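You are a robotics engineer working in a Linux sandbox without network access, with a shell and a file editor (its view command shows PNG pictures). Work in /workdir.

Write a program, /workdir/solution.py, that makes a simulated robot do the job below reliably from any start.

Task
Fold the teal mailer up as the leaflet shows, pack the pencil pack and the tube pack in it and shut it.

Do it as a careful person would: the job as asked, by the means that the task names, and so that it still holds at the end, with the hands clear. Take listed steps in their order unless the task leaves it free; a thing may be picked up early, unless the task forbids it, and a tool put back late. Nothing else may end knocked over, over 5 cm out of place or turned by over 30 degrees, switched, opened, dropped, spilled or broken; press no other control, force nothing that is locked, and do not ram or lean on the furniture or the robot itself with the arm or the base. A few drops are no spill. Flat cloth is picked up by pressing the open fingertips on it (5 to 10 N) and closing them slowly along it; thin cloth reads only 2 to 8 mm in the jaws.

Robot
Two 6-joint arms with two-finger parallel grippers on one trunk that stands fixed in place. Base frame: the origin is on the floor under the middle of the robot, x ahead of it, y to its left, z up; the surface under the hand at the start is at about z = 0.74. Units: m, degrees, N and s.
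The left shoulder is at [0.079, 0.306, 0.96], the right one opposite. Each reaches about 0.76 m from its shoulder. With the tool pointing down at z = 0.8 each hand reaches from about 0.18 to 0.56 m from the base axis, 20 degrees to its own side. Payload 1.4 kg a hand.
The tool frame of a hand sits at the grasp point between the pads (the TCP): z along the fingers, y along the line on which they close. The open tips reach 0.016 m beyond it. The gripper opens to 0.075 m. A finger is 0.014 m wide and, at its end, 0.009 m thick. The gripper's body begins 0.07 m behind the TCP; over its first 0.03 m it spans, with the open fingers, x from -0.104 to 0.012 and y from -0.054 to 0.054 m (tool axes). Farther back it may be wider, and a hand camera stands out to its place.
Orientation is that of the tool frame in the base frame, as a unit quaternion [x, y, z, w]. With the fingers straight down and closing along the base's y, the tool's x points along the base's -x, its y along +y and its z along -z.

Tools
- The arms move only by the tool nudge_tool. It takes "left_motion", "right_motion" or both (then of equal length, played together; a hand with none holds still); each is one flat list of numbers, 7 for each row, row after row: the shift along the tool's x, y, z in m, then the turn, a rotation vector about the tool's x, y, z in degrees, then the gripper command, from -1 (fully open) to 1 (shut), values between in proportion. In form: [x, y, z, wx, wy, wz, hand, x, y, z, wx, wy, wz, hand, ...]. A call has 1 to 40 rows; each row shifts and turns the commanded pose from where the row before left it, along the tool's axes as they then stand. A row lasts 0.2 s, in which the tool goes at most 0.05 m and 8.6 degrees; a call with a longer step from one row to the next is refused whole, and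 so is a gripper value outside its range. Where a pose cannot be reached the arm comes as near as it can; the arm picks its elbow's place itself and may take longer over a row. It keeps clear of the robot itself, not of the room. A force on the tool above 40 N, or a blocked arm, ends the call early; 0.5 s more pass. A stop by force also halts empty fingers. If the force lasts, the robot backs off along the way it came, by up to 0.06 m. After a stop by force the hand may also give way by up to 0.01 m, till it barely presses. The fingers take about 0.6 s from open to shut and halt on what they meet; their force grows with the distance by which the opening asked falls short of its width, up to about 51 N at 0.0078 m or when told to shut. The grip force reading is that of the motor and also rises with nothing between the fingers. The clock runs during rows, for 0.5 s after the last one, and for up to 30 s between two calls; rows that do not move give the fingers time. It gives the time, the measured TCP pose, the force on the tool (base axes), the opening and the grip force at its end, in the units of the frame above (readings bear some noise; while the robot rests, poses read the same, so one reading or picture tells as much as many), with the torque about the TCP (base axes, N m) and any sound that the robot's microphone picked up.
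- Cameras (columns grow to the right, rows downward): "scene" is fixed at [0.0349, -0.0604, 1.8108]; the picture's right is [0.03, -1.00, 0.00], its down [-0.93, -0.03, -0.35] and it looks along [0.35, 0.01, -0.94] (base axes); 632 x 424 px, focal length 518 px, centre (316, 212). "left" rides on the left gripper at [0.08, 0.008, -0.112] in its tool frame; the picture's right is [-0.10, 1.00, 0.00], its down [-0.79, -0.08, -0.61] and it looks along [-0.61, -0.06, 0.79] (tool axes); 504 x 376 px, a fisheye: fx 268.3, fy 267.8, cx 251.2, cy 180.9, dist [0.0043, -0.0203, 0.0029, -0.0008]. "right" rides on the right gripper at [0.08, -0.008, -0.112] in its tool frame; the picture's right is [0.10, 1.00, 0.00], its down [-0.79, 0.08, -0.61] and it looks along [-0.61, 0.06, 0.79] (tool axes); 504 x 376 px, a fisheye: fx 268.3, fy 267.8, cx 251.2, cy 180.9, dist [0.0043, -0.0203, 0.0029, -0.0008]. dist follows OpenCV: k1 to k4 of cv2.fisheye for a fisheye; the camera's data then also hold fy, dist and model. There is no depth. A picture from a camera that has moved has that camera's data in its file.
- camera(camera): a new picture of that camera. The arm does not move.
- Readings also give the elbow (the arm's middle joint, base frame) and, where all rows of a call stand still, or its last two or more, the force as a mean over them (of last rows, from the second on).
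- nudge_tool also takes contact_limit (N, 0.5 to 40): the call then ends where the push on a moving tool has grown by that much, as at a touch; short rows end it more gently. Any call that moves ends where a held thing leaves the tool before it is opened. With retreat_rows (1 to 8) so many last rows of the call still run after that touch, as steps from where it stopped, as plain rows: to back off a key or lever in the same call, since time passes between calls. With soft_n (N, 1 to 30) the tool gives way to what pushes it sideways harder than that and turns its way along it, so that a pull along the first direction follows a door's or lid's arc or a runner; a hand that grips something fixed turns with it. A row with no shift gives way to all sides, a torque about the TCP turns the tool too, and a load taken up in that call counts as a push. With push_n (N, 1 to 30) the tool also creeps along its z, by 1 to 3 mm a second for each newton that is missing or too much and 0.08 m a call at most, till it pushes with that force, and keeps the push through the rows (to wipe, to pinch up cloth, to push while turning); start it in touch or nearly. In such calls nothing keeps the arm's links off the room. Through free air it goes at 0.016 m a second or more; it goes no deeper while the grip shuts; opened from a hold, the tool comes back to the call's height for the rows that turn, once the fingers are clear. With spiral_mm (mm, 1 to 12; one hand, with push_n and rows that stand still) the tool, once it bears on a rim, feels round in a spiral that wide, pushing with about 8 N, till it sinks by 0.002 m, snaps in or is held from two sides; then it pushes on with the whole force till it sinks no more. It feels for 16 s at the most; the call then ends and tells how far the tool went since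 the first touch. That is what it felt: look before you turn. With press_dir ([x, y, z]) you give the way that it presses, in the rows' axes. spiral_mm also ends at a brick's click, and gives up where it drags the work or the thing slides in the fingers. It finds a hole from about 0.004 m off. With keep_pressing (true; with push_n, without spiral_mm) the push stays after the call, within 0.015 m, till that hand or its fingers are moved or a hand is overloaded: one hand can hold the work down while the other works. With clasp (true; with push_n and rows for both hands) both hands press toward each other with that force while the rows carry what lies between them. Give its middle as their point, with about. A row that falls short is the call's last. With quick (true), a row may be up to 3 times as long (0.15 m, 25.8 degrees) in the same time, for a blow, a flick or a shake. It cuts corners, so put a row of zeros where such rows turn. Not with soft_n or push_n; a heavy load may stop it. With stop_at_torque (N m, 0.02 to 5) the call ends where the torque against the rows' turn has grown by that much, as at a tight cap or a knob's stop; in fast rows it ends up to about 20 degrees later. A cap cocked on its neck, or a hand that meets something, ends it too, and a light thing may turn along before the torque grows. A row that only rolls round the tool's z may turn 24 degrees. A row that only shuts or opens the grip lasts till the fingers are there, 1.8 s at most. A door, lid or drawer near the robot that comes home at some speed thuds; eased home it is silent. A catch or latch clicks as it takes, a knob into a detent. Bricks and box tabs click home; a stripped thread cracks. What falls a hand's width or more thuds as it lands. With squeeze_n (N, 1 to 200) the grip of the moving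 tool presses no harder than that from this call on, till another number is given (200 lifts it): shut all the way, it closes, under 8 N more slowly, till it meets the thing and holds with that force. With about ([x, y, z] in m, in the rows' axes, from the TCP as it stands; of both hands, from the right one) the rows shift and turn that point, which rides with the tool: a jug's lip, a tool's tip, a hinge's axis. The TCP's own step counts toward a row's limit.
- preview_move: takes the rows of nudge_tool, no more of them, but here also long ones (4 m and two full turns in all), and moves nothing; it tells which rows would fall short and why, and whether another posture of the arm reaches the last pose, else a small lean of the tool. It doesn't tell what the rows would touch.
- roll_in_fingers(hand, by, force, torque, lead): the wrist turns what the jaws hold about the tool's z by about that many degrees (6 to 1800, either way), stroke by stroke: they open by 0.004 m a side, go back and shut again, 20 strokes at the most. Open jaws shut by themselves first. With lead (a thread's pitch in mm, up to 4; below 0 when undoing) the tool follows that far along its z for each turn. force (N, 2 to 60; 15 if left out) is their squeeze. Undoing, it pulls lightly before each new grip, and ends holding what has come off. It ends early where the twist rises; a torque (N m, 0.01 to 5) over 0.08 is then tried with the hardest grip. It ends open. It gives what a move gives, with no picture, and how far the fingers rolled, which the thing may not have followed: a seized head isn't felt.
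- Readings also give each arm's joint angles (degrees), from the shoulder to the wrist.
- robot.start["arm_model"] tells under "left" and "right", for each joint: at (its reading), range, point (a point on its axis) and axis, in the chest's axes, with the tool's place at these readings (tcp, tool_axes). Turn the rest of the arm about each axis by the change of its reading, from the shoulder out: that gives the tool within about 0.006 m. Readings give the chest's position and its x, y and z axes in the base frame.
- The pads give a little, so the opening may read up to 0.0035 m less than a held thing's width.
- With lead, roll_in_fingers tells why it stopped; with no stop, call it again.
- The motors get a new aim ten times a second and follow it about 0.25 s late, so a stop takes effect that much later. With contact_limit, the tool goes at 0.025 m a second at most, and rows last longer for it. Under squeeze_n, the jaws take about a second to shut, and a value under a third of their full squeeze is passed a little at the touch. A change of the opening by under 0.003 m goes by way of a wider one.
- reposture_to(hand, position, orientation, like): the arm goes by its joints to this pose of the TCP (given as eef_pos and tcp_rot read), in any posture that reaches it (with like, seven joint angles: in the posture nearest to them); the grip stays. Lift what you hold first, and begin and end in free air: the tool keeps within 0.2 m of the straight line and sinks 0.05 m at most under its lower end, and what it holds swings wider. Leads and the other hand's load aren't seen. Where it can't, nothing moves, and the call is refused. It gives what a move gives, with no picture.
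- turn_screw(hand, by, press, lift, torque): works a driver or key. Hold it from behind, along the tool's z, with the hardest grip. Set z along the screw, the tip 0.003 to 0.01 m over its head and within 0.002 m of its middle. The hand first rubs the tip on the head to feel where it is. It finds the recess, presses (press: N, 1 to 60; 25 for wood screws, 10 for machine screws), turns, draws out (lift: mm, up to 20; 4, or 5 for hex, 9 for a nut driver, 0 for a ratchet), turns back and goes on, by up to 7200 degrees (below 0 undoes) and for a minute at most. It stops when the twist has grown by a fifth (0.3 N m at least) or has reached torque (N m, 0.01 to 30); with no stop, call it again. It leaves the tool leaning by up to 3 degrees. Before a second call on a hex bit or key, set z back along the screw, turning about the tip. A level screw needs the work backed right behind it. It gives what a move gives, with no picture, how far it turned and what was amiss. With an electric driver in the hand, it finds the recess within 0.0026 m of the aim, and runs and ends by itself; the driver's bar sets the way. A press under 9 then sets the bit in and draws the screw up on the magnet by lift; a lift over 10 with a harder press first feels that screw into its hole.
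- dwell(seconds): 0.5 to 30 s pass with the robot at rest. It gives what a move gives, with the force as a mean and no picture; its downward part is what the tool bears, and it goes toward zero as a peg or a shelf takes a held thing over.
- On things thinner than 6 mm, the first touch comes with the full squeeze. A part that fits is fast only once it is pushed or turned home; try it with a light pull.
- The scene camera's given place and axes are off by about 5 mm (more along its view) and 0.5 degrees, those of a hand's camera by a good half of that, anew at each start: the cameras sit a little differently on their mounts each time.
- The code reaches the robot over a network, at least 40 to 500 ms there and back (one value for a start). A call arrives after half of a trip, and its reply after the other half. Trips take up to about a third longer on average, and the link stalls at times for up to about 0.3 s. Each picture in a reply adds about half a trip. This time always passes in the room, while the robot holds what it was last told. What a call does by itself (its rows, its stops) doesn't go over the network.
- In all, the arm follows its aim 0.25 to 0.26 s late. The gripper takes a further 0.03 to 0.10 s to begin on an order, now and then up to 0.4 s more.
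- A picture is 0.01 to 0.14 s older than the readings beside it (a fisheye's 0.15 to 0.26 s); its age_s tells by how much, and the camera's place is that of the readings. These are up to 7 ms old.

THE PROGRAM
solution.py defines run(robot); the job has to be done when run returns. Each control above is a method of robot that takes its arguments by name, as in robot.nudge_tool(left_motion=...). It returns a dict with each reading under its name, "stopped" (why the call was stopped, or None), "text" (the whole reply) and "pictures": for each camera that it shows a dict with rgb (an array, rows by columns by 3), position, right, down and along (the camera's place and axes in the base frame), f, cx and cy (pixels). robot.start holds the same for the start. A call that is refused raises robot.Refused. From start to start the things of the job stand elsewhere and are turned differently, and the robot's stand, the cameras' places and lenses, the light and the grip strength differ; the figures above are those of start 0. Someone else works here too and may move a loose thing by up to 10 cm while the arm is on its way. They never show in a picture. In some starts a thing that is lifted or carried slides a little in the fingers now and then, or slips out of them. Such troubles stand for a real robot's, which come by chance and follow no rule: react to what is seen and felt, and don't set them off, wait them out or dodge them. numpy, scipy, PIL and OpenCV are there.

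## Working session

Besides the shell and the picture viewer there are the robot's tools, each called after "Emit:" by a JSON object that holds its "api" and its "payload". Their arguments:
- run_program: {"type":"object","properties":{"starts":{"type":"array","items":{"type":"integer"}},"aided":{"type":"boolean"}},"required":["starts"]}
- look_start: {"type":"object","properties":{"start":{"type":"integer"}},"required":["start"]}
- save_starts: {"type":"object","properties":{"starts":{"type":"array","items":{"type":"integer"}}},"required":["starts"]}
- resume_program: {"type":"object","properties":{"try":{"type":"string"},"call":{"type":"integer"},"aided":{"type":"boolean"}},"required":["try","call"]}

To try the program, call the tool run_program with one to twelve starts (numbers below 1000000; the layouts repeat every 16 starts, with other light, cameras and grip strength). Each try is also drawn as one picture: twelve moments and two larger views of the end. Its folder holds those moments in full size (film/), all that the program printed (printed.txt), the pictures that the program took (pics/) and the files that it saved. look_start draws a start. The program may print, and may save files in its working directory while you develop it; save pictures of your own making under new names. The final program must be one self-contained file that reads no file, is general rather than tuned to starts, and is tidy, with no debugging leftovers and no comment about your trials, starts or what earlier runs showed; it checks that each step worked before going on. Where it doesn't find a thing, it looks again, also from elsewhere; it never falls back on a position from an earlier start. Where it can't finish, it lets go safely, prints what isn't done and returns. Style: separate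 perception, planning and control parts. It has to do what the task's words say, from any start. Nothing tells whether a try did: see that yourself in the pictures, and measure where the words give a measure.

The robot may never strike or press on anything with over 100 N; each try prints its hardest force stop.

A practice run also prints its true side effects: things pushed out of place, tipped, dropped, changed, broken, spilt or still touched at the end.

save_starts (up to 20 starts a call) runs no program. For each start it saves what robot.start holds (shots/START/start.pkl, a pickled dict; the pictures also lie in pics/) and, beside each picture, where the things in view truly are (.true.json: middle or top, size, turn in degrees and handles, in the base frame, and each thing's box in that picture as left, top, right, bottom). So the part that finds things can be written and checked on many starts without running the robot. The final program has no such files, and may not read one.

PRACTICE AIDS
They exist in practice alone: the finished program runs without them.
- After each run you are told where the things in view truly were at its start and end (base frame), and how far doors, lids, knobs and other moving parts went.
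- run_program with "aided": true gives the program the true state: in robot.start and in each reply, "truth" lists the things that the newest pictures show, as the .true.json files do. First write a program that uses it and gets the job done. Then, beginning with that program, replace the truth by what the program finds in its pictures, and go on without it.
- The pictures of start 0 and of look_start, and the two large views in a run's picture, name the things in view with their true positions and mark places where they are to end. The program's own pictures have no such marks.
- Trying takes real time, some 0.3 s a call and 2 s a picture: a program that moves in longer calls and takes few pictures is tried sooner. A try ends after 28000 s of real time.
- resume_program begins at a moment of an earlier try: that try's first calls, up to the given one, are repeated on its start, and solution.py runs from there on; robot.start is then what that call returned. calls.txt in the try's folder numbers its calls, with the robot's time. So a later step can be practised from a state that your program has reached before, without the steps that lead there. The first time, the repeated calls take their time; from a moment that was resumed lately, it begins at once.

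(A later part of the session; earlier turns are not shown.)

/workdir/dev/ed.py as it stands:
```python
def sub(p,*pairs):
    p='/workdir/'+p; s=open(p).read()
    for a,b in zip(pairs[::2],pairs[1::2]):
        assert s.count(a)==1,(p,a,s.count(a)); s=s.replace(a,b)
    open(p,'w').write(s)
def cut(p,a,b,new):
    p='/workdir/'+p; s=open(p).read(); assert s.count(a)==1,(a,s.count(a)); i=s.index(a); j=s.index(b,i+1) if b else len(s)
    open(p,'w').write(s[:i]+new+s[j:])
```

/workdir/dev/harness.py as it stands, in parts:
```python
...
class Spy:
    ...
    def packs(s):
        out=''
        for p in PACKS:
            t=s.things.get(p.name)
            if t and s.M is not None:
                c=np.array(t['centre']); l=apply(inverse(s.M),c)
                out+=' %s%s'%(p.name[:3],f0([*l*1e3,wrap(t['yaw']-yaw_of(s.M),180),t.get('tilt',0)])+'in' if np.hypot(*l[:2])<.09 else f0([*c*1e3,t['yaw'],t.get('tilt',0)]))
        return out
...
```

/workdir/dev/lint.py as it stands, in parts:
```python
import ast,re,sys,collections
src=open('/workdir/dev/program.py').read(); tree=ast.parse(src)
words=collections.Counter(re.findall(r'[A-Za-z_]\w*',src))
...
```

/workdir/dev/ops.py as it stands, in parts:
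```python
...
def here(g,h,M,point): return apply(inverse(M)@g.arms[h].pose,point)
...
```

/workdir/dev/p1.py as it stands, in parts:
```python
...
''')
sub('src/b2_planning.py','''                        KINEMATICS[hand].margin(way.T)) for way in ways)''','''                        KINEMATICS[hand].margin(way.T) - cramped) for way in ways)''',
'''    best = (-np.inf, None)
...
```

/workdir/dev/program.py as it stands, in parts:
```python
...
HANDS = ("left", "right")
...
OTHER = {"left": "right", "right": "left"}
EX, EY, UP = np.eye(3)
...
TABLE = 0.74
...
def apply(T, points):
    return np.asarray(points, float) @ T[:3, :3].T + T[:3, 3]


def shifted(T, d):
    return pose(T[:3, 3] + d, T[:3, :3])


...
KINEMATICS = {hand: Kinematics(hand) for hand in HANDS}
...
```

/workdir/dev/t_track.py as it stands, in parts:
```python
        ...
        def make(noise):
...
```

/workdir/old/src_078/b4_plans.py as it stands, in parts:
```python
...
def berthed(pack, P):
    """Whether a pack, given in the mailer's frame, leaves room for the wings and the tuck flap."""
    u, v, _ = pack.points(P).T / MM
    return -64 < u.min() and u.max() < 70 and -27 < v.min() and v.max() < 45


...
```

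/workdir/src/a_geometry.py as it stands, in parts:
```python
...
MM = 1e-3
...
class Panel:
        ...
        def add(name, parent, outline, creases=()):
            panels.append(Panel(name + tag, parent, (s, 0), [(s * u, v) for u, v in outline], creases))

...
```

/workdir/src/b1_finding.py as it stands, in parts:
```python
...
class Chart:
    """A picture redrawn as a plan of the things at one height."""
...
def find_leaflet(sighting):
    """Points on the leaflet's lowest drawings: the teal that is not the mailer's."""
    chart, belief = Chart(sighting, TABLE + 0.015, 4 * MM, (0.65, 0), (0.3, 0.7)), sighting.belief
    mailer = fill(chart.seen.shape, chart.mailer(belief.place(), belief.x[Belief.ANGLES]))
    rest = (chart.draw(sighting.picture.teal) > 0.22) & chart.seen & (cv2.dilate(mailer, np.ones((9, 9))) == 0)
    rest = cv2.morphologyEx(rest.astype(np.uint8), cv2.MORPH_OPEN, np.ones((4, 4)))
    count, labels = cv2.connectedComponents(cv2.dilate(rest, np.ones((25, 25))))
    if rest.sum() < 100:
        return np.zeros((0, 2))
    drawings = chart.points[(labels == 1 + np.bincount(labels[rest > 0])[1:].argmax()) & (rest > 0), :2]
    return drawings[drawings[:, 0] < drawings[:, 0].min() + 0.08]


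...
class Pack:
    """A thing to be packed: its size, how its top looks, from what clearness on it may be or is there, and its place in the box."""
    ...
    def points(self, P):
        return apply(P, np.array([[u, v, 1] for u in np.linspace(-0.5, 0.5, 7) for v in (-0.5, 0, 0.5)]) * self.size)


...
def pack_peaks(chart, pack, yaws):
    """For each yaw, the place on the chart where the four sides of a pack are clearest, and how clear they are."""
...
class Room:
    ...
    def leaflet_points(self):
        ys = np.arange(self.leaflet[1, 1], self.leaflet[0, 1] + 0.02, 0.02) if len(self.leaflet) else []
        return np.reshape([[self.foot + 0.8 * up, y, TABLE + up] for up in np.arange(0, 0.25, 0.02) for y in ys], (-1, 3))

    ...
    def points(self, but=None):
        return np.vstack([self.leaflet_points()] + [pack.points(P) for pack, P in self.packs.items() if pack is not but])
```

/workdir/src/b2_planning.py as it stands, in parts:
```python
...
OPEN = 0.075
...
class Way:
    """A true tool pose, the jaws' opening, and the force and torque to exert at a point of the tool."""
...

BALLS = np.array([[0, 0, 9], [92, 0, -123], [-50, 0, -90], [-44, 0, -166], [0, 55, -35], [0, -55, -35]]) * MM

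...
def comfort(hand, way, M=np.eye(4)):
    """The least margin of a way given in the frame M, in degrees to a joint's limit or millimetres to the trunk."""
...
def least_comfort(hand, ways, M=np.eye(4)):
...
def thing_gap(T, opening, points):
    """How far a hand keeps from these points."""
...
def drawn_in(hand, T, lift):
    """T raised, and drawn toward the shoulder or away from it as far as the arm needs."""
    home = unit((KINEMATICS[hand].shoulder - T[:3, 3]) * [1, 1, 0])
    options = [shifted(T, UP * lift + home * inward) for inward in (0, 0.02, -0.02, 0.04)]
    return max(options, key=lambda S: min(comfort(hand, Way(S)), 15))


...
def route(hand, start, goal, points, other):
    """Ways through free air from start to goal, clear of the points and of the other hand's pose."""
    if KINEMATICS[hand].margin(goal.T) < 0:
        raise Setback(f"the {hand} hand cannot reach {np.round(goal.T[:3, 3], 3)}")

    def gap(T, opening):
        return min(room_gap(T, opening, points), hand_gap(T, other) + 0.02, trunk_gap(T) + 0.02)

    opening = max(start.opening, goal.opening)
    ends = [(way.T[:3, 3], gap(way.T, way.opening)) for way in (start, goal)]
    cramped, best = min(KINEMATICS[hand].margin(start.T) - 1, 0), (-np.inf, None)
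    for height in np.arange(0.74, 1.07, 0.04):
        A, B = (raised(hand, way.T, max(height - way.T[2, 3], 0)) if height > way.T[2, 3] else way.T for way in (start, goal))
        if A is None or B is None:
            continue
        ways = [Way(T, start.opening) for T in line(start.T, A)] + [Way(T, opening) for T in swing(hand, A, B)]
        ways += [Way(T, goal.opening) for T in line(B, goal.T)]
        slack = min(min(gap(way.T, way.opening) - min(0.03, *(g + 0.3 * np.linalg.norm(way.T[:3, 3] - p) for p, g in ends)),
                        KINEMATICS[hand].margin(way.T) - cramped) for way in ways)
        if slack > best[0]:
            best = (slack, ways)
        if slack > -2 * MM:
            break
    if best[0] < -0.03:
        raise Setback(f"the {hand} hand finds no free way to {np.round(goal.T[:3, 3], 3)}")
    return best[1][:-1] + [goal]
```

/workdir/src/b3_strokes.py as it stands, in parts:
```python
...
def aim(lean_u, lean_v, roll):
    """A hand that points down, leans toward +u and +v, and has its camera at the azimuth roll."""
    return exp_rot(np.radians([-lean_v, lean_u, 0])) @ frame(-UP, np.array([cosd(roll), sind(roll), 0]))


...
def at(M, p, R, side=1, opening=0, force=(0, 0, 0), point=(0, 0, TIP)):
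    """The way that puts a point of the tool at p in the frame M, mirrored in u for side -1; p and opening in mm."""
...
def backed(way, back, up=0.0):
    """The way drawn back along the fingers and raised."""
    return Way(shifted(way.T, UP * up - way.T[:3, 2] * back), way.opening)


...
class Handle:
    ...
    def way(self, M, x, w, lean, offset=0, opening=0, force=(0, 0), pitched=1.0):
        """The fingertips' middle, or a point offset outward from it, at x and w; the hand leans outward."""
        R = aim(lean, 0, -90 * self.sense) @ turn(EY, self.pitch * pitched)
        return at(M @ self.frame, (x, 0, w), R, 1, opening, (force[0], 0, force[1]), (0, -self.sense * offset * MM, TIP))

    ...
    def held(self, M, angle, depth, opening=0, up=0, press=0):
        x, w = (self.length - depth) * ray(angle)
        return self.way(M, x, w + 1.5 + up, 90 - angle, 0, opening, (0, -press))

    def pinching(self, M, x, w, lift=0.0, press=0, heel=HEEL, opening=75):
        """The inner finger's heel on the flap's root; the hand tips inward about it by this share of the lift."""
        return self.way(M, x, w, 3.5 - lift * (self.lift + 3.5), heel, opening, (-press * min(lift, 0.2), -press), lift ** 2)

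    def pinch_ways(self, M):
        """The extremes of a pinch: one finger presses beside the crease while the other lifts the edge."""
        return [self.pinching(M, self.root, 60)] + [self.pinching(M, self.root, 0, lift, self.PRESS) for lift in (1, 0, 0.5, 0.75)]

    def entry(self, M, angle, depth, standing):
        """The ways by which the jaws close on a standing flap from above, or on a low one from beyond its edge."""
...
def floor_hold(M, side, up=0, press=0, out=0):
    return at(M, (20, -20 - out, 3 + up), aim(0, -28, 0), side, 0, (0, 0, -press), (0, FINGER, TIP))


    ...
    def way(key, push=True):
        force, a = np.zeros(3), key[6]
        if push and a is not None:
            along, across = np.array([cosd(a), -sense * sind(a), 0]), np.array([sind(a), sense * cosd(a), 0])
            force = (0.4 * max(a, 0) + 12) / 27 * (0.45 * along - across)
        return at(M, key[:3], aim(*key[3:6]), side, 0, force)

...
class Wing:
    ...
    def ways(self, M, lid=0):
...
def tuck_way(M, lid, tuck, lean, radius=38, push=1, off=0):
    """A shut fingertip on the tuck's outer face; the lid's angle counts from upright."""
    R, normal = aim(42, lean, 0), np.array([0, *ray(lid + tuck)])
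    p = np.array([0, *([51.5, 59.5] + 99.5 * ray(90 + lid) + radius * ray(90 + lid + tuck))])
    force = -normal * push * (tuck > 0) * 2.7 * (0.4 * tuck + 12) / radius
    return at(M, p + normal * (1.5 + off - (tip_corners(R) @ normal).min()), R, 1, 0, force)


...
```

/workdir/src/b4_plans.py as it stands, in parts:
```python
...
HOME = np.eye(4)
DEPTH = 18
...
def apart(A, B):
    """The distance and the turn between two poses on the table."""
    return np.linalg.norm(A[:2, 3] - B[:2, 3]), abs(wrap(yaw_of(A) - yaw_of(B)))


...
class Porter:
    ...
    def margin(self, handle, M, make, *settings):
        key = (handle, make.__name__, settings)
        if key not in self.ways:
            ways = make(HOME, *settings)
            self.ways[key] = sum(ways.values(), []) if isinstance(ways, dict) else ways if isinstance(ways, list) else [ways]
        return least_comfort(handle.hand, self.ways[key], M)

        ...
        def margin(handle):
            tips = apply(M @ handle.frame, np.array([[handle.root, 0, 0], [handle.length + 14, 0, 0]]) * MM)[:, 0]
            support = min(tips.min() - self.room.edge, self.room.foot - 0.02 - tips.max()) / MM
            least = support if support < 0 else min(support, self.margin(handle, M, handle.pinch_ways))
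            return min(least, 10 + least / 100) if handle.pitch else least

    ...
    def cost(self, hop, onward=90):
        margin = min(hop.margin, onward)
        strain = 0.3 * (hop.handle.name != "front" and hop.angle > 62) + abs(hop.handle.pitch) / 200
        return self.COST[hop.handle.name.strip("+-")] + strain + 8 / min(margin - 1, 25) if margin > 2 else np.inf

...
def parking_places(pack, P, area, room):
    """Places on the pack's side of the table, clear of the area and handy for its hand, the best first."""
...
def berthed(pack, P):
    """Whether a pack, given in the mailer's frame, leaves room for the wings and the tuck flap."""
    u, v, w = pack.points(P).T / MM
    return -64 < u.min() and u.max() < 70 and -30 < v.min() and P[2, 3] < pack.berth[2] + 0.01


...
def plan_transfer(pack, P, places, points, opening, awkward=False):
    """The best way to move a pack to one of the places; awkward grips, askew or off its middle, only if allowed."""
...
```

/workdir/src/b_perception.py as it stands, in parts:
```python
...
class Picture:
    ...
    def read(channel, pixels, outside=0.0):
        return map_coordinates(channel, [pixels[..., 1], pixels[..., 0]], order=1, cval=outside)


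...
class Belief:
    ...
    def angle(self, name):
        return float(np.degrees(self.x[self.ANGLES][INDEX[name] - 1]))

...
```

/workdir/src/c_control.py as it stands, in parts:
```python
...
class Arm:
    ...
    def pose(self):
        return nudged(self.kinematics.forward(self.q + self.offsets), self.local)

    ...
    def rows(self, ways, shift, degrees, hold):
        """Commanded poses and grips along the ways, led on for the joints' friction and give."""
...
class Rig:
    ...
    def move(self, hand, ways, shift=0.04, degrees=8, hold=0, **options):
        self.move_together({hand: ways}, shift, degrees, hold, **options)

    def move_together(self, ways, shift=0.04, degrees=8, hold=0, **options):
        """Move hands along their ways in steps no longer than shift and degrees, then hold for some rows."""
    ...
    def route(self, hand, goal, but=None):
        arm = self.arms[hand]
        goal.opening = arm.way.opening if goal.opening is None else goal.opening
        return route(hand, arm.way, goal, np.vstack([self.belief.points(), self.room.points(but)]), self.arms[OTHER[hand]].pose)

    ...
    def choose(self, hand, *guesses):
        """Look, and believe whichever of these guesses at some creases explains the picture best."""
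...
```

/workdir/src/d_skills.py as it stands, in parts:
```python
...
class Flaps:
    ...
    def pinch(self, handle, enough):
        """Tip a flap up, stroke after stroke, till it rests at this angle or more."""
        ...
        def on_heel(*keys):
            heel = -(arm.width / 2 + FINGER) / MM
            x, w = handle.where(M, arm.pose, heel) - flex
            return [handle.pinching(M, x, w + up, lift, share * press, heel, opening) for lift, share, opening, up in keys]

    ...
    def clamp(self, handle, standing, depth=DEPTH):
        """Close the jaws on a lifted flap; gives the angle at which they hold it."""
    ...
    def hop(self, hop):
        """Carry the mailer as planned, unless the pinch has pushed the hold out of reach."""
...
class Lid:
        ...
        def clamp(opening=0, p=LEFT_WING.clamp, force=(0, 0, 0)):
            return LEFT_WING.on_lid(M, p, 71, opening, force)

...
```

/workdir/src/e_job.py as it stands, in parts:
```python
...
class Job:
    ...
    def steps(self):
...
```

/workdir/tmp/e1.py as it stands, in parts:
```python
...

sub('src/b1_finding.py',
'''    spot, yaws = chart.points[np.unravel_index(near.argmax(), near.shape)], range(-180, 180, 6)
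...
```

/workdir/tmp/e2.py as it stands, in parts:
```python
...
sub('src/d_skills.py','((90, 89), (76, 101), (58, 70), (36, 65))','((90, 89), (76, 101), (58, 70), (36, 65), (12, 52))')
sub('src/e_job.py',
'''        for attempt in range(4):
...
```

```bash
cd /workdir && cat > dev/wrap.py <<'E'
"""wrap long lines inside brackets; the AST must stay equal"""
import ast,io,sys,tokenize,glob
LIM=120
def once(src,skip):
    lines=src.split('\n'); toks=list(tokenize.generate_tokens(io.StringIO(src).readline))
    stack=[]; cands={}
    for i,t in enumerate(toks):
        r,c=t.start
        if t.type==tokenize.OP and t.string in ')]}': stack.pop(); continue
        if stack and t.type not in (tokenize.NL,tokenize.COMMENT) and toks[i-1].start[0]==r and toks[i-1].end[0]==r:
            p=toks[i-1]; pr=None
            if t.type==tokenize.NAME and t.string=='for': pr=0
            elif t.type==tokenize.NAME and t.string=='if' and stack[-1][2]: pr=0.3
            elif p.string==',' and not stack[-1][3]: pr=1
            elif t.type==tokenize.NAME and t.string in('or','and','else'): pr=2
            elif t.string=='+' and p.end!=t.start: pr=2.5
            if pr is not None: cands.setdefault(r,[]).append((len(stack),pr,c,stack[-1][1]+1,p.end[1]))
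        if t.type==tokenize.NAME and stack:
            if t.string=='for': stack[-1][2]=True; stack[-1][3]=True
            if t.string=='lambda': stack[-1][3]=True
            if t.string=='in': stack[-1][3]=False
        if t.string==':' and stack: stack[-1][3]=False
        if t.type==tokenize.OP and t.string in '([{': stack.append([r,c,False,False])
    for r,l in enumerate(lines,1):
        if len(l)<=LIM or l in skip: continue
        ok=[(d*3+pr+(1.5 if len(l)-c<14 else 0)+ind/30-c/200,c,ind,e) for d,pr,c,ind,e in cands.get(r,[]) if e<=LIM and ind+len(l)-c<=LIM]
        if not ok: skip.add(l); continue
        _,c,ind,e=min(ok); lines[r-1:r]=[l[:e],' '*ind+l[c:]]
        return '\n'.join(lines),True
    return src,False
for f in sorted(glob.glob('/workdir/src/*.py')):
    s0=s=open(f).read(); skip=set(); more=True
    while more: s,more=once(s,skip)
    assert ast.dump(ast.parse(s))==ast.dump(ast.parse(s0)); open(f,'w').write(s)
    for l in skip: print(f[13:],l)
E
python - <<'E'
import sys; sys.path.insert(0,'/workdir/dev')
from ed import *
sub('src/b1_finding.py','count, labels = cv2.connectedComponents(','_, labels = cv2.connectedComponents(')
sub('src/b4_plans.py','u, v, w = pack.points(P).T / MM','u, v, _ = pack.points(P).T / MM')
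E
cp -r src old/src_086pre; python dev/wrap.py; diff -r old/src_086pre src | grep '^>' | cut -c3- | head -170; grep -n "\.outline\b\|\.sighting\b" src/b_perception.py src/b1_finding.py | grep -i "fit" 
```

```text
b1_finding.py     """What stands around the mailer: the table's near edge, the leaflet's footprint, and the packs outside and in it."""
b1_finding.py     """A thing to be packed: its size, how its top looks, from what clearness on it may be or is there, and its place in the box."""
b3_strokes.py     """The inner finger on the inner wall, which may be curled up already; the other finger keeps outside the outer wall."""
b3_strokes.py     """With the tuck clamped, pull a flat back wall and the lid up taut; then, clamped on the lid, fold the wall over and back."""
b4_plans.py         self.pinch, self.handle, self.standing, self.angle, self.path, self.margin = pinch, handle, standing, angle, path, margin
c_control.py         """Update the belief from a fit and give it, if it shows the mailer; the arms' ways keep meaning the poses they are in."""
d_skills.py         """A pack's pose from a hand's camera, if it lies near the expected one; in the mailer it may lie on something."""
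d_skills.py         """With the jaws lightly shut on a doubled-up side wall, stroke its inner half down till the tab clicks into the floor."""
d_skills.py         """The left hand turns the lid while the right one keeps the tuck flap bent, till it is inside the front wall."""
d_skills.py         """One finger holds the flap's root down while the other tips its edge up, for as long as the edge stays on it."""
d_skills.py         """Move a pack into the mailer, which is looked at from just above and followed, and see where both lie afterward."""
d_skills.py         """After a setback, a pack still held is set down, off the mailer; either way it is next looked for where the hand left it."""
d_skills.py         """One finger pushes a side wall that has sprung open upright, and the other one comes down on its inner half."""
        roll = math.atan2(-s * aside * math.sin(sway) - (sp * ahead + cp * x[2]) * math.cos(sway),
                          cp * ahead - sp * x[2])
    grid = np.array([[u, v, 0] for u in np.arange(low[0], high[0], 2 * spacing)
                     for v in np.arange(low[1], high[1], 2 * spacing)])
            shape = fill((size, size), [cells - chart.cells(spot) + size // 2
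                                        for cells in chart.mailer(table_pose(*spot[:2], yaw), angles)])
PACKS = [Pack("pencil pack", (100, 40, 17), lambda c: (c[..., 0] - c[..., 2]) / (c.mean(-1) + 60), 0.3, 0.16,
              0.6, (3, 4, 3)),
            sides += [np.tanh(summed(0, along & half, across) / pack.contrast) * seen
                      for half in (span <= 0, span >= 0)]
    chart = Chart(sighting, top, 3.5 * MM,
                  *(((0.45, 0), (0.3, 0.61)) if near is None else (near[:2], (radius, radius))))
    peaks = list(pack_peaks(Chart(sighting, top, 1.5 * MM, middle, (0.07, 0.07)), pack,
                            np.arange(yaw - 9, yaw + 10, 1.5)))
            self.foot, left, right = drawings[:,
                                              0].min() - 0.025, drawings[:, 1].max() + 0.04, drawings[:, 1].min() - 0.04
        return np.reshape([[self.foot + 0.8 * up, y, TABLE + up] for up in np.arange(0, 0.25, 0.02) for y in ys],
                          (-1, 3))
        return [apply(P, corners * pack.size)
                for pack, P in [*self.packs.items(), *((pack, M @ P) for pack, P in self.packed.items())]]
        return np.vstack([self.leaflet_points()]
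                         + [pack.points(P) for pack, P in self.packs.items() if pack is not but])
    gaps = np.hypot(np.maximum(P[:, 0] - 0.153, 0),
                    np.maximum(P[:, 2] - 0.86, 0)) - [0.025, 0.025, 0.07, 0.08, 0.025, 0.025]
FINGER_FACES, HAND_FACES = ([ConvexHull(solid).equations for solid in solids]
                            for solids in (FINGER_SOLIDS, HAND_SOLIDS))
        A, B = (raised(hand, way.T, max(height - way.T[2, 3], 0)) if height > way.T[2, 3] else way.T
                for way in (start, goal))
        slack = min(min(gap(way.T,
                            way.opening) - min(0.03, *(g + 0.3 * np.linalg.norm(way.T[:3, 3] - p) for p, g in ends)),
PERCHES = [(0.30, 0.27, 0.99, 25), (0.40, 0.16, 0.95, 0), (0.27, 0.24, 0.94, 0, 20), (0.42, 0.40, 0.95, -10),
           (0.27, 0.16, 0.97, 60)]
    attitudes = [turn(np.cross(UP, home), lean) @ aim(0, 0, roll) for lean in (0, 20, -20)
                 for roll in range(0, 360, 45)]
    return max((Way(pose(spot - 0.14 * R[:, 2], R), OPEN) for R in attitudes),
               key=lambda way: min(comfort(hand, way), 25))
        return at(M @ self.frame, (x, 0, w), R, 1, opening, (force[0], 0, force[1]),
                  (0, -self.sense * offset * MM, TIP))
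        return self.way(M, x, w, 3.5 - lift * (self.lift + 3.5), heel, opening,
                        (-press * min(lift, 0.2), -press), lift ** 2)
        return [self.pinching(M, self.root, 60)] + [self.pinching(M, self.root, 0, lift, self.PRESS)
                                                    for lift in (1, 0, 0.5, 0.75)]
                    "close": [self.way(M, x, w, 2, 0, opening) for opening in (20, 10, 0, 0, 0)]
                    + [self.held(M, 88, depth)]}
                "close": [self.way(M, x, w + 1, 38, 12, 8)] + [self.way(M, x - 2, w + 7, 38, 8) for _ in range(3)]
                + [self.held(M, 62, depth)]}
            "slide": [chain(wall, slope, max(slope, 36), -24, gape)],
            "clamp": [chain(wall, slope, max(slope, 36), -24)],
    "lift": [(22, 10, 8, 44, 60, 0, 0.6), (38, 13, 10, 43, 60, 0, 0.7), (52, 15, 11, 37, 54, 0, 0.8),
             (62, 17, 10, 28, 44, 0, 1.0)],
    return [at(M, (u, -10, w), turn(EY, lean) @ aim(0, -12, -90), side, opening, (-push, 0, 0),
               (0, -opening / 2 * MM, TIP))
            for u, w, lean, opening, push in ((134, 35, 35, 75, 0), (100, 30, 30, 75, 2), (91, 26, 30, 75, 3),
                                              (90, 26, 25, 50, 3))]
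            "raise": [way(leaning, (52, 70, -12), (57, 4, -34), 70),
                      way(lid_frame(89, -25), (52, 60, -5), (51, 2, -18), 60),
            "clamp": [way(upright, (50, 55, 0), (45, 0, 0), 0)],
            "hold": [way(upright, (50, 55, 0), (45, 0, 0), 0, press=7)]}
        return at(M, apply(L, np.array(p) * MM) / MM, turn(EX, lid) @ aim(self.lean, 0, self.roll), self.side, opening,
                  L[:3, :3] @ force)
        return self.on_lid(M, (u + 7 * cosd(self.lean), along - 7 * sind(self.lean), (pad + rear) / 2), lid,
                           pad - rear, force)
STEER_KEYS = [[(lid, 114) for lid in range(5, 31, 5)], [(lid, 114) for lid in range(35, 56, 5)], [(60, 114), (64, 113)],
              [(68, 111), (71, 109)]]
    return {HAND_AT[side]: at(M, (0, -side * (62 + out), 44 + up), aim(42, -2 - 6 * side, 0), side, 0,
                              (0, side * push, 0)) for side in (1, -1)}
            self.ways[key] = sum(ways.values(),
                                 []) if isinstance(ways, dict) else ways if isinstance(ways, list) else [ways]
                             min(90 if lifted else margin,
                                 self.margin(handle, M, handle.entry, entry, DEPTH, standing)))
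                         for handle in self.handles[name] if standing or not handle.pitch
                         for held in (62, 88)[standing:]]
            options += [(self.cost(hop) + (hop.handle.name != "front"), hop, goal)
                        for hop in hops if hop.handle.name == "front"]
                        options += [(1 + further + len(path) / 100 + self.cost(hop, 90 if further else onward), hop,
                                     goal)
        ways += [hop.handle.held(S, hop.angle, DEPTH)
                 for S in hop.path] + (hop.pinch.pinch_ways(M) if hop.pinch else [])
    for hand, roll, pitch, (skew, lean,
                            along) in itertools.product(HANDS, (0, 180), (-40, -25, -10, 0, 10, 25), twists):
    return pose([0.0803, s * 0.0078, -0.1116],
                frame([-0.6091, -s * 0.0598, 0.7908], np.array([-s * 0.0977, 0.9952, 0])))
    finger = np.array([[6, 0, 19], [6, 4, 19], [-5, 0, 19], [-5, 4, 19], [6, 28, -57], [6, 0, -57],
                       [0, 28, -72], [0, 0, -72],
        arms = {h: (q + belief.x[belief.JOINTS[h]], belief.tool(h, q), opening)
                for h, (q, opening) in view.arms.items()}
        peaks = strength * (strength >= np.roll(strength, 1,
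                                                1)) * (strength >= np.roll(strength, -1, 1)) * (strength > 0.2)
        self.sound = self.support > 25 and self.agreement > 0.75 and self.share > (0.35 if self.agreement > 0.95
                                                                                   else 0.5)
        shown, found = (np.bincount(outline.panel, outline.weight * outline.open_air * w, len(PANELS))
                        for w in (1, match > 0.4))
        return route(hand, arm.way, goal, np.vstack([self.belief.points(), self.room.points(but)]),
                     self.arms[OTHER[hand]].pose)
        best = max((Sighting(belief, view, self.room).fit(self.random) for belief in beliefs),
                   key=lambda fit: fit.merit)
            need(self.look(hand) or self.arms[OTHER[hand]].holding,
                 f"the {hand} hand's camera does not find the mailer")
        options = [backed(Way(here.T, opening), back * t, up * t + 0.04 * rise) for t in (1, 0.6, 0.3)
                   for rise in (0, 1)]
        ways = {hand: self.route(hand, goal)
                for hand, goal in goals.items() if steps(self.arms[hand].way.T, goal.T, 0.03, 8) > 1}
        self._take(self._call(self.robot.reposture_to, hand=arm.hand, position=position, orientation=orientation,
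                              like=list(arm.posture)))
            M = self.rig.approach(handle.hand, lambda M: [handle.pinching(M, handle.root, w) for w in (60, 22)],
                                  squeeze_n=200)
            return [handle.pinching(M, x, w + up, lift, share * press, heel, opening)
                    for lift, share, opening, up in keys]
            rig.move(hand, handle.pinching(M, x, 1, 0, 0.85 * press, handle.HEEL + 2.5, handle.length - 4), hold=7,
                     squeeze_n=7.5)
            rig.move(hand,
                     on_heel(*((t, 1.05 - 0.2 * t, handle.length - 14, 0) for t in np.arange(2, 7) / 6)), degrees=2.6)
        need(rig.belief.angle(handle.name) > (30 if standing else 15),
             f"the {handle.name} flap lies too low to be clamped")
        rig.move(hand,
                 next((way for way in (handle.held(M, eased, d, 30) for d in (-30, -15)) if comfort(hand, way) > 3),
        if hop.pinch and least_comfort(handle.hand,
                                       sum(handle.entry(rig.M, before, DEPTH, hop.standing).values(), [])) < 0:
        rig.move(holder,
                 [floor_hold(M, side, up, 0, out) for up, out in ((0, 0), (47, 22), (72, 42), (110, 115))], shift=0.02)
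            wall = next((wall for wall, ear in ears.items() if rig.belief.angle(ear) < (80 if stroke < 5 else 74)),
                        None)
                rig.move(hand, [wall_hold(M, side, 8.2, 3), wall_hold(M, side, 14, 3)], shift=0.004, hold=1,
                         squeeze_n=200)
        rig.go(hand, lookout(hand, np.clip(P[:3, 3], (0.28, -0.46, 0), (min(rig.room.foot - 0.07, 0.6), 0.46, 1))),
               squeeze_n=200)
            if apart(P,
                     expected)[0] < 0.025 and apart(P, expected)[1] < 10 and comfort(hand, Way(P @ transfer.pick)) > 0:
        self.rig.move(hand, [Way(T, 0.04), Way(shifted(T, away * 0.01), OPEN), Way(shifted(T, away * 0.055))],
                      shift=0.008, squeeze_n=200)
                        Way(drawn_in(hand, here, 0.065)), Way(drawn_in(hand, here, 0.085), OPEN)], shift=0.02,
                 squeeze_n=200)
        beside = [Way(shifted(over, outward * distance + UP * (self.LOW - self.OVER_WALL)))
                  for distance in (0.175, 0.21, 0.26, 0.32)]
        beside = [way
                  for way in beside if comfort(hand, way) > 3 and thing_gap(way.T, 0.04, rig.belief.points()) > 0.012]
        return min(options or [rig.route(hand, Way(over))],
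                   key=lambda ways: max(way.T[2, 3] for way in ways) + len(ways) * 0.1 * MM)
                need(least_comfort(hand, [Way(over), Way(place)], rig.M) > 0,
                     "the mailer has gone out of this grip's reach")
            return wing.ways(M, 0 if rig.arms[OTHER[hand]].holding
                             else rig.belief.angle("back") + rig.belief.angle("lid") - 90)
        rig.move_together({"left": clamp(force=(0, 0, 2)),
                           "right": [tuck_way(M, 71, 100, -22, 28, 0), tuck_way(M, 71, 100, -22, 22, 0, 12),
        rig.choose("right",
                   *({"lid": lid, "tuck": tuck} for lid, tuck in ((90, 89), (76, 101), (58, 70), (36, 65), (12, 52))))
            found = sorted(((*locate_mailer(rig.sighting(view)), view) for view in views),
                           key=lambda option: -option[1])
            P, quality = max((find_pack(rig.sighting(view), pack, room) for view in views),
                             key=lambda option: option[1])
            places, points = parking_places(pack, P, area,
                                            rig.room), np.vstack([rig.belief.points(), rig.room.points(pack)])
                return plan_transfer(pack, P, [rig.M @ pose(pack.berth)],
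                                     np.vstack([rig.belief.points(), room.leaflet_points()]), opening)
src/b1_finding.py:64:            loose.expect_place(locate_mailer(fit.sighting)[0], 0.015, 6)
```

```bash
cd /workdir && grep -n "np.roll(strength, 1," -B1 -A2 src/b_perception.py; grep -n "finger = np.array(\[\[6" -A3 src/b_perception.py; grep -n "^PACKS" -B12 -A4 src/b1_finding.py; grep -n "self.sound = " -A2 src/b_perception.py;  grep -n "fit\.\(outline\|match\|camera\|amiss\)" src/*.py
```

```text
339-        t, strength = o.response(self.picture, self.clear, reach)
340:        peaks = strength * (strength >= np.roll(strength, 1,
341-                                                1)) * (strength >= np.roll(strength, -1, 1)) * (strength > 0.2)
342-        wide = cv2.GaussianBlur(cv2.dilate(np.minimum(strength * 2, 1).astype(np.float32), np.ones((1, 3))), (9, 1), 2)
103:    finger = np.array([[6, 0, 19], [6, 4, 19], [-5, 0, 19], [-5, 4, 19], [6, 28, -57], [6, 0, -57],
104-                       [0, 28, -72], [0, 0, -72],
105-                       [-42, 0, -20], [-42, 10, -20], [-100, 0, -52], [-100, 22, -57]]) * MM
106-    body = np.array([[x, y, z] for x in (-104, 8) for y in (-52, 52) for z in (-70, -100)]) * MM
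94-
95-class Pack:
96-    """A thing to be packed: its size, how its top looks, from what clearness on it may be or is there, and its place in the box."""
97-
98-    def __init__(self, name, size, likeness, contrast, faint, clear, berth):
99-        self.name, self.size, self.likeness, self.contrast = name, np.array(size) * MM, likeness, contrast
100-        self.faint, self.clear, self.berth = faint, clear, np.array(berth) * MM
101-
102-    def points(self, P):
103-        return apply(P, np.array([[u, v, 1] for u in np.linspace(-0.5, 0.5, 7) for v in (-0.5, 0, 0.5)]) * self.size)
104-
105-
106:PACKS = [Pack("pencil pack", (100, 40, 17), lambda c: (c[..., 0] - c[..., 2]) / (c.mean(-1) + 60), 0.3, 0.16,
107-              0.6, (3, 4, 3)),
108-         Pack("tube pack", (72, 38, 17), lambda c: np.log(c.min(-1) + 60), 0.08, 0.45, 0.8, (8, 4, 20))]
109-
110-
431:        self.sound = self.support > 25 and self.agreement > 0.75 and self.share > (0.35 if self.agreement > 0.95
432-                                                                                   else 0.5)
433-        self.good = self.sound and self.share > 0.65 and self.agreement > 0.93
src/b1_finding.py:55:    if fit.amiss or not fit.good:
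src/b1_finding.py:57:        for name in fit.amiss[:4]:
```

```bash
cd /workdir && grep -n "\.camera\b" src/*.py | head; sed -n 50,75p src/b1_finding.py; cat > dev/p2.py <<'E'
import sys,re; sys.path.insert(0,'/workdir/dev')
from ed import *
def rs(p,a,b):
    """replace, ignoring the layout of white space"""
    p='/workdir/src/'+p; s=open(p).read(); pat=r'\s+'.join(map(re.escape,a.split())); m=re.findall(pat,s); assert len(m)==1,(p,a,len(m))
    open(p,'w').write(re.sub(pat,lambda _:b,s))
P='b_perception.py'
rs(P,'peaks = strength * (strength >= np.roll(strength, 1, 1)) * (strength >= np.roll(strength, -1, 1)) * (strength > 0.2)',
'''crest = (strength >= np.roll(strength, 1, 1)) & (strength >= np.roll(strength, -1, 1))
        peaks = strength * crest * (strength > 0.2)''')
rs(P,'[6, 0, -57], [0, 28, -72], [0, 0, -72], [-42, 0, -20], [-42, 10, -20], [-100, 0, -52], [-100, 22, -57]]) * MM',
'''[6, 0, -57], [0, 28, -72],
                       [0, 0, -72], [-42, 0, -20], [-42, 10, -20], [-100, 0, -52], [-100, 22, -57]]) * MM''')
rs(P,'self.sound = self.support > 25 and self.agreement > 0.75 and self.share > (0.35 if self.agreement > 0.95 else 0.5)',
'''enough = 0.35 if self.agreement > 0.95 else 0.5
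        self.sound = self.support > 25 and self.agreement > 0.75 and self.share > enough''')
P='b1_finding.py'
rs(P,'PACKS = [Pack("pencil pack", (100, 40, 17), lambda c: (c[..., 0] - c[..., 2]) / (c.mean(-1) + 60), 0.3, 0.16, 0.6, (3, 4, 3)), Pack("tube pack", (72, 38, 17), lambda c: np.log(c.min(-1) + 60), 0.08, 0.45, 0.8, (8, 4, 20))]',
'''def warmth(rgb):
    return (rgb[..., 0] - rgb[..., 2]) / (rgb.mean(-1) + 60)


def whiteness(rgb):
    return np.log(rgb.min(-1) + 60)


PACKS = [Pack("pencil pack", (100, 40, 17), warmth, contrast=0.3, faint=0.16, clear=0.6, berth=(3, 4, 3)),
         Pack("tube pack", (72, 38, 17), whiteness, contrast=0.08, faint=0.45, clear=0.8, berth=(8, 4, 20))]''')
rs(P,'"""A thing to be packed: its size, how its top looks, from what clearness on it may be or is there, and its place in the box."""',
'"""A thing to be packed: its size, how its top looks, how clear a doubtful and a sure find are, and its berth."""')
rs(P,'''"""What stands around the mailer: the table's near edge, the leaflet's footprint, and the packs outside and in it."""''',
'''"""What is around the mailer: the table's near edge, the leaflet's footprint, and the packs outside and in it."""''')
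rs(P,'self.foot, left, right = drawings[:, 0].min() - 0.025, drawings[:, 1].max() + 0.04, drawings[:, 1].min() - 0.04',
'''self.foot = drawings[:, 0].min() - 0.025
            left, right = drawings[:, 1].max() + 0.04, drawings[:, 1].min() - 0.04''')
rs(P,'chart = Chart(sighting, top, 3.5 * MM, *(((0.45, 0), (0.3, 0.61)) if near is None else (near[:2], (radius, radius))))',
'''region = ((0.45, 0), (0.3, 0.61)) if near is None else (near[:2], (radius, radius))
    chart = Chart(sighting, top, 3.5 * MM, *region)''')
rs(P,'peaks = list(pack_peaks(Chart(sighting, top, 1.5 * MM, middle, (0.07, 0.07)), pack, np.arange(yaw - 9, yaw + 10, 1.5)))',
'''close_up = Chart(sighting, top, 1.5 * MM, middle, (0.07, 0.07))
    peaks = list(pack_peaks(close_up, pack, np.arange(yaw - 9, yaw + 10, 1.5)))''')
rs(P,'return np.reshape([[self.foot + 0.8 * up, y, TABLE + up] for up in np.arange(0, 0.25, 0.02) for y in ys], (-1, 3))',
'''points = [[self.foot + 0.8 * up, y, TABLE + up] for up in np.arange(0, 0.25, 0.02) for y in ys]
        return np.reshape(points, (-1, 3))''')
rs(P,'return [apply(P, corners * pack.size) for pack, P in [*self.packs.items(), *((pack, M @ P) for pack, P in self.packed.items())]]',
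'''placed = [*self.packs.items(), *((pack, M @ P) for pack, P in self.packed.items())]
        return [apply(P, corners * pack.size) for pack, P in placed]''')
rs(P,'return np.vstack([self.leaflet_points()] + [pack.points(P) for pack, P in self.packs.items() if pack is not but])',
'''packs = [pack.points(P) for pack, P in self.packs.items() if pack is not but]
        return np.vstack([self.leaflet_points()] + packs)''')
P='b2_planning.py'
rs(P,'gaps = np.hypot(np.maximum(P[:, 0] - 0.153, 0), np.maximum(P[:, 2] - 0.86, 0)) - [0.025, 0.025, 0.07, 0.08, 0.025, 0.025]',
'''radii = np.array([0.025, 0.025, 0.07, 0.08, 0.025, 0.025])
    gaps = np.hypot(np.maximum(P[:, 0] - 0.153, 0), np.maximum(P[:, 2] - 0.86, 0)) - radii''')
rs(P,'''slack = min(min(gap(way.T, way.opening) - min(0.03, *(g + 0.3 * np.linalg.norm(way.T[:3, 3] - p) for p, g in ends)), KINEMATICS[hand].margin(way.T) - cramped) for way in ways)''',
'slack = min(map(spare, ways))')
rs(P,'''opening = max(start.opening, goal.opening) ends = [(way.T[:3, 3], gap(way.T, way.opening)) for way in (start, goal)] cramped, best = min(KINEMATICS[hand].margin(start.T) - 1, 0), (-np.inf, None)''',
'''ends = [(way.T[:3, 3], gap(way.T, way.opening)) for way in (start, goal)]
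    cramped = min(KINEMATICS[hand].margin(start.T) - 1, 0)

    def spare(way):
        wanted = min(0.03, *(g + 0.3 * np.linalg.norm(way.T[:3, 3] - p) for p, g in ends))
        return min(gap(way.T, way.opening) - wanted, KINEMATICS[hand].margin(way.T) - cramped)

    opening, best = max(start.opening, goal.opening), (-np.inf, None)''')
P='b3_strokes.py'
rs(P,'''"""The inner finger on the inner wall, which may be curled up already; the other finger keeps outside the outer wall."""''',
'''"""The inner finger on the inner wall, which may be curled up already; the other keeps outside the outer wall."""''')
rs(P,'''"""With the tuck clamped, pull a flat back wall and the lid up taut; then, clamped on the lid, fold the wall over and back."""''',
'''"""By the tuck, pull a flat back wall and the lid up taut; then, by the lid, fold the wall over and back."""''')
rs(P,'return [self.pinching(M, self.root, 60)] + [self.pinching(M, self.root, 0, lift, self.PRESS) for lift in (1, 0, 0.5, 0.75)]',
'''pressing = [self.pinching(M, self.root, 0, lift, self.PRESS) for lift in (1, 0, 0.5, 0.75)]
        return [self.pinching(M, self.root, 60)] + pressing''')
P='b4_plans.py'
rs(P,'self.pinch, self.handle, self.standing, self.angle, self.path, self.margin = pinch, handle, standing, angle, path, margin',
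'''self.pinch, self.handle, self.standing = pinch, handle, standing
        self.angle, self.path, self.margin = angle, path, margin''')
rs(P,'''ways = make(HOME, *settings) self.ways[key] = sum(ways.values(), []) if isinstance(ways, dict) else ways if isinstance(ways, list) else [ways]''',
'self.ways[key] = listed(make(HOME, *settings))')
rs(P,'''options += [(1 + further + len(path) / 100 + self.cost(hop, 90 if further else onward), hop, goal)''',
'''extra = 1 + further + len(path) / 100
                        options += [(extra + self.cost(hop, 90 if further else onward), hop, goal)''')
rs(P,'''ways += [hop.handle.held(S, hop.angle, DEPTH) for S in hop.path] + (hop.pinch.pinch_ways(M) if hop.pinch else [])''',
'''ways += [hop.handle.held(S, hop.angle, DEPTH) for S in hop.path]
        ways += hop.pinch.pinch_ways(M) if hop.pinch else []''')
rs(P,'''for hand, roll, pitch, (skew, lean, along) in itertools.product(HANDS, (0, 180), (-40, -25, -10, 0, 10, 25), twists):''',
'''pitches = (-40, -25, -10, 0, 10, 25)
    for hand, roll, pitch, (skew, lean, along) in itertools.product(HANDS, (0, 180), pitches, twists):''')
rs('b2_planning.py','BALLS = np.array([[0, 0, 9]','''def listed(ways):
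    """One way, a list of ways, or named lists of ways, as one list."""
    return sum(ways.values(), []) if isinstance(ways, dict) else ways if isinstance(ways, list) else [ways]


BALLS = np.array([[0, 0, 9]''')
P='c_control.py'
rs(P,'''"""Update the belief from a fit and give it, if it shows the mailer; the arms' ways keep meaning the poses they are in."""''',
'''"""Believe a fit and give it, if it shows the mailer; the arms' ways keep meaning the poses they are in."""''')
rs(P,'rows = {hand: self.arms[hand].rows(way if isinstance(way, list) else [way], shift, degrees, hold) for hand, way in ways.items()}',
'rows = {hand: self.arms[hand].rows(listed(way), shift, degrees, hold) for hand, way in ways.items()}')
rs(P,'ways = {hand: self.route(hand, goal) for hand, goal in goals.items() if steps(self.arms[hand].way.T, goal.T, 0.03, 8) > 1}',
'''ways = {hand: self.route(hand, goal) for hand, goal in goals.items()
                if steps(self.arms[hand].way.T, goal.T, 0.03, 8) > 1}''')
rs(P,'options = [backed(Way(here.T, opening), back * t, up * t + 0.04 * rise) for t in (1, 0.6, 0.3) for rise in (0, 1)]',
'options = [backed(Way(here.T, opening), back * t, up * t + rise) for t in (1, 0.6, 0.3) for rise in (0, 0.04)]')
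P='d_skills.py'
for a,b in (("A pack's pose from a hand's camera, if it lies near the expected one; in the mailer it may lie on something.","A pack's pose from a hand's camera, if it is near the expected one; in the mailer it may lie higher."),
("With the jaws lightly shut on a doubled-up side wall, stroke its inner half down till the tab clicks into the floor.","With the jaws lightly shut on a doubled-up side wall, stroke its inner half down till its tab clicks."),
("The left hand turns the lid while the right one keeps the tuck flap bent, till it is inside the front wall.","The left hand turns the lid while the right one keeps the tuck flap bent, till that is inside the box."),
("One finger holds the flap's root down while the other tips its edge up, for as long as the edge stays on it.","One finger holds the flap's root down while the other tips its edge up, as long as the edge stays on it."),
("Move a pack into the mailer, which is looked at from just above and followed, and see where both lie afterward.","Move a pack into the mailer, which is looked at from above and followed, and see where both then lie."),
("After a setback, a pack still held is set down, off the mailer; either way it is next looked for where the hand left it.","After a setback, set a held pack down off the mailer; it is next looked for where the hand left it."),
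("One finger pushes a side wall that has sprung open upright, and the other one comes down on its inner half.","One finger pushes a side wall that has sprung open upright, and the other comes down on its inner half.")): rs(P,a,b)
rs(P,'rig.move(hand, on_heel(*((t, 1.05 - 0.2 * t, handle.length - 14, 0) for t in np.arange(2, 7) / 6)), degrees=2.6)',
'''tipping = [(t, 1.05 - 0.2 * t, handle.length - 14, 0) for t in np.arange(2, 7) / 6]
            rig.move(hand, on_heel(*tipping), degrees=2.6)''')
rs(P,'rig.move(hand, next((way for way in (handle.held(M, eased, d, 30) for d in (-30, -15)) if comfort(hand, way) > 3), handle.held(M, eased, -5, 30)), shift=0.02)',
'''*exits, nearest = (handle.held(M, eased, d, 30) for d in (-30, -15, -5))
        rig.move(hand, next((way for way in exits if comfort(hand, way) > 3), nearest), shift=0.02)''')
rs(P,'if hop.pinch and least_comfort(handle.hand, sum(handle.entry(rig.M, before, DEPTH, hop.standing).values(), [])) < 0:',
'if hop.pinch and least_comfort(handle.hand, listed(handle.entry(rig.M, before, DEPTH, hop.standing))) < 0:')
rs(P,'rig.move(holder, [floor_hold(M, side, up, 0, out) for up, out in ((0, 0), (47, 22), (72, 42), (110, 115))], shift=0.02)',
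'''leave = [floor_hold(M, side, up, 0, out) for up, out in ((0, 0), (47, 22), (72, 42), (110, 115))]
        rig.move(holder, leave, shift=0.02)''')
rs(P,'wall = next((wall for wall, ear in ears.items() if rig.belief.angle(ear) < (80 if stroke < 5 else 74)), None)',
'''enough = 80 if stroke < 5 else 74
            wall = next((wall for wall, ear in ears.items() if rig.belief.angle(ear) < enough), None)''')
rs(P,'if apart(P, expected)[0] < 0.025 and apart(P, expected)[1] < 10 and comfort(hand, Way(P @ transfer.pick)) > 0:',
'''distance, degrees = apart(P, expected)
            if distance < 0.025 and degrees < 10 and comfort(hand, Way(P @ transfer.pick)) > 0:''')
rs(P,'''rig.move(hand, [Way(here)] + [Way(here, slack) for _ in range(4)] + [Way(shifted(here, UP * 0.045)), Way(drawn_in(hand, here, 0.065)), Way(drawn_in(hand, here, 0.085), OPEN)], shift=0.02, squeeze_n=200)''',
'''leave = [Way(shifted(here, UP * 0.045)), Way(drawn_in(hand, here, 0.065)),
                 Way(drawn_in(hand, here, 0.085), OPEN)]
        rig.move(hand, [Way(here)] + [Way(here, slack) for _ in range(4)] + leave, shift=0.02, squeeze_n=200)''')
rs(P,'beside = [way for way in beside if comfort(hand, way) > 3 and thing_gap(way.T, 0.04, rig.belief.points()) > 0.012]',
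'''beside = [way for way in beside
                  if comfort(hand, way) > 3 and thing_gap(way.T, 0.04, rig.belief.points()) > 0.012]''')
rs(P,'return wing.ways(M, 0 if rig.arms[OTHER[hand]].holding else rig.belief.angle("back") + rig.belief.angle("lid") - 90)',
'''lean = rig.belief.angle("back") + rig.belief.angle("lid") - 90
            return wing.ways(M, 0 if rig.arms[OTHER[hand]].holding else lean)''')
rs(P,'''rig.move_together({"left": clamp(force=(0, 0, 2)), "right": [tuck_way(M, 71, 100, -22, 28, 0), tuck_way(M, 71, 100, -22, 22, 0, 12), at(M, (0, -64, 120), aim(35, -15, 0))]}, shift=0.012)''',
'''leave = [tuck_way(M, 71, 100, -22, 28, 0), tuck_way(M, 71, 100, -22, 22, 0, 12),
                 at(M, (0, -64, 120), aim(35, -15, 0))]
        rig.move_together({"left": clamp(force=(0, 0, 2)), "right": leave}, shift=0.012)''')
rs(P,'rig.choose("right", *({"lid": lid, "tuck": tuck} for lid, tuck in ((90, 89), (76, 101), (58, 70), (36, 65), (12, 52))))',
'''guesses = ((90, 89), (76, 101), (58, 70), (36, 65), (12, 52))
        rig.choose("right", *({"lid": lid, "tuck": tuck} for lid, tuck in guesses))''')
P='e_job.py'
rs(P,'places, points = parking_places(pack, P, area, rig.room), np.vstack([rig.belief.points(), rig.room.points(pack)])',
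'''places = parking_places(pack, P, area, rig.room)
            points = np.vstack([rig.belief.points(), rig.room.points(pack)])''')
rs(P,'return plan_transfer(pack, P, [rig.M @ pose(pack.berth)], np.vstack([rig.belief.points(), room.leaflet_points()]), opening)',
'''points = np.vstack([rig.belief.points(), room.leaflet_points()])
                return plan_transfer(pack, P, [rig.M @ pose(pack.berth)], points, opening)''')
E
python dev/p2.py && python dev/build.py && python dev/lint.py; grep -n '.\{121,\}' src/*.py | cut -c1-160
```

```text
src/b1_finding.py:8:        self.picture, self.camera = sighting.picture, sighting.camera(sighting.belief.x)
src/b1_finding.py:12:        self.pixels = self.picture.project(self.camera, self.points).astype(np.float32)
src/b1_finding.py:20:        eye = self.camera[:3, 3]
src/b_perception.py:294:        camera = self.camera(belief.x)
src/b_perception.py:313:        b, camera = self.belief, self.camera(x)
src/b_perception.py:384:        b, camera = self.belief, self.camera(x)
src/b_perception.py:395:        b, camera = self.belief, self.camera(x)
src/b_perception.py:434:        self.camera = sighting.camera(x)
src/c_control.py:137:        picture = Picture(self._call(self.robot.camera, camera=camera)["pictures"][camera])


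def track(belief, view, room, random):
    """The best fit to a view: near the belief, else farther from it, else wherever the teal is."""
    fit = Sighting(belief, view, room).fit(random)
    if fit.amiss or not fit.good:
        loose = copy.deepcopy(belief)
        for name in fit.amiss[:4]:
            loose.expect_angle(name, belief.angle(name), 20)
        if fit.agreement < 0.93 or fit.share < 0.6:
            loose.disturb(0.02, 8)
        fit = max(fit, Sighting(loose, view, room).fit(random), key=lambda f: f.merit + 6 * (f is fit))
        if fit.agreement < 0.85 or not fit.sound:
            loose = copy.deepcopy(belief)
            loose.expect_place(locate_mailer(fit.sighting)[0], 0.015, 6)
            fit = max(fit, Sighting(loose, view, room).fit(random), key=lambda f: f.merit + 15 * (f is fit))
    return fit


def find_leaflet(sighting):
    """Points on the leaflet's lowest drawings: the teal that is not the mailer's."""
    chart, belief = Chart(sighting, TABLE + 0.015, 4 * MM, (0.65, 0), (0.3, 0.7)), sighting.belief
    mailer = fill(chart.seen.shape, chart.mailer(belief.place(), belief.x[Belief.ANGLES]))
    rest = (chart.draw(sighting.picture.teal) > 0.22) & chart.seen & (cv2.dilate(mailer, np.ones((9, 9))) == 0)
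    rest = cv2.morphologyEx(rest.astype(np.uint8), cv2.MORPH_OPEN, np.ones((4, 4)))
    _, labels = cv2.connectedComponents(cv2.dilate(rest, np.ones((25, 25))))
2699 lines
unused local move_together numbers 1730
unused local move_together numbers 1733
unused attr match 691
{120: 0, 125: 0, 130: 0, 135: 0, 140: 0}
```

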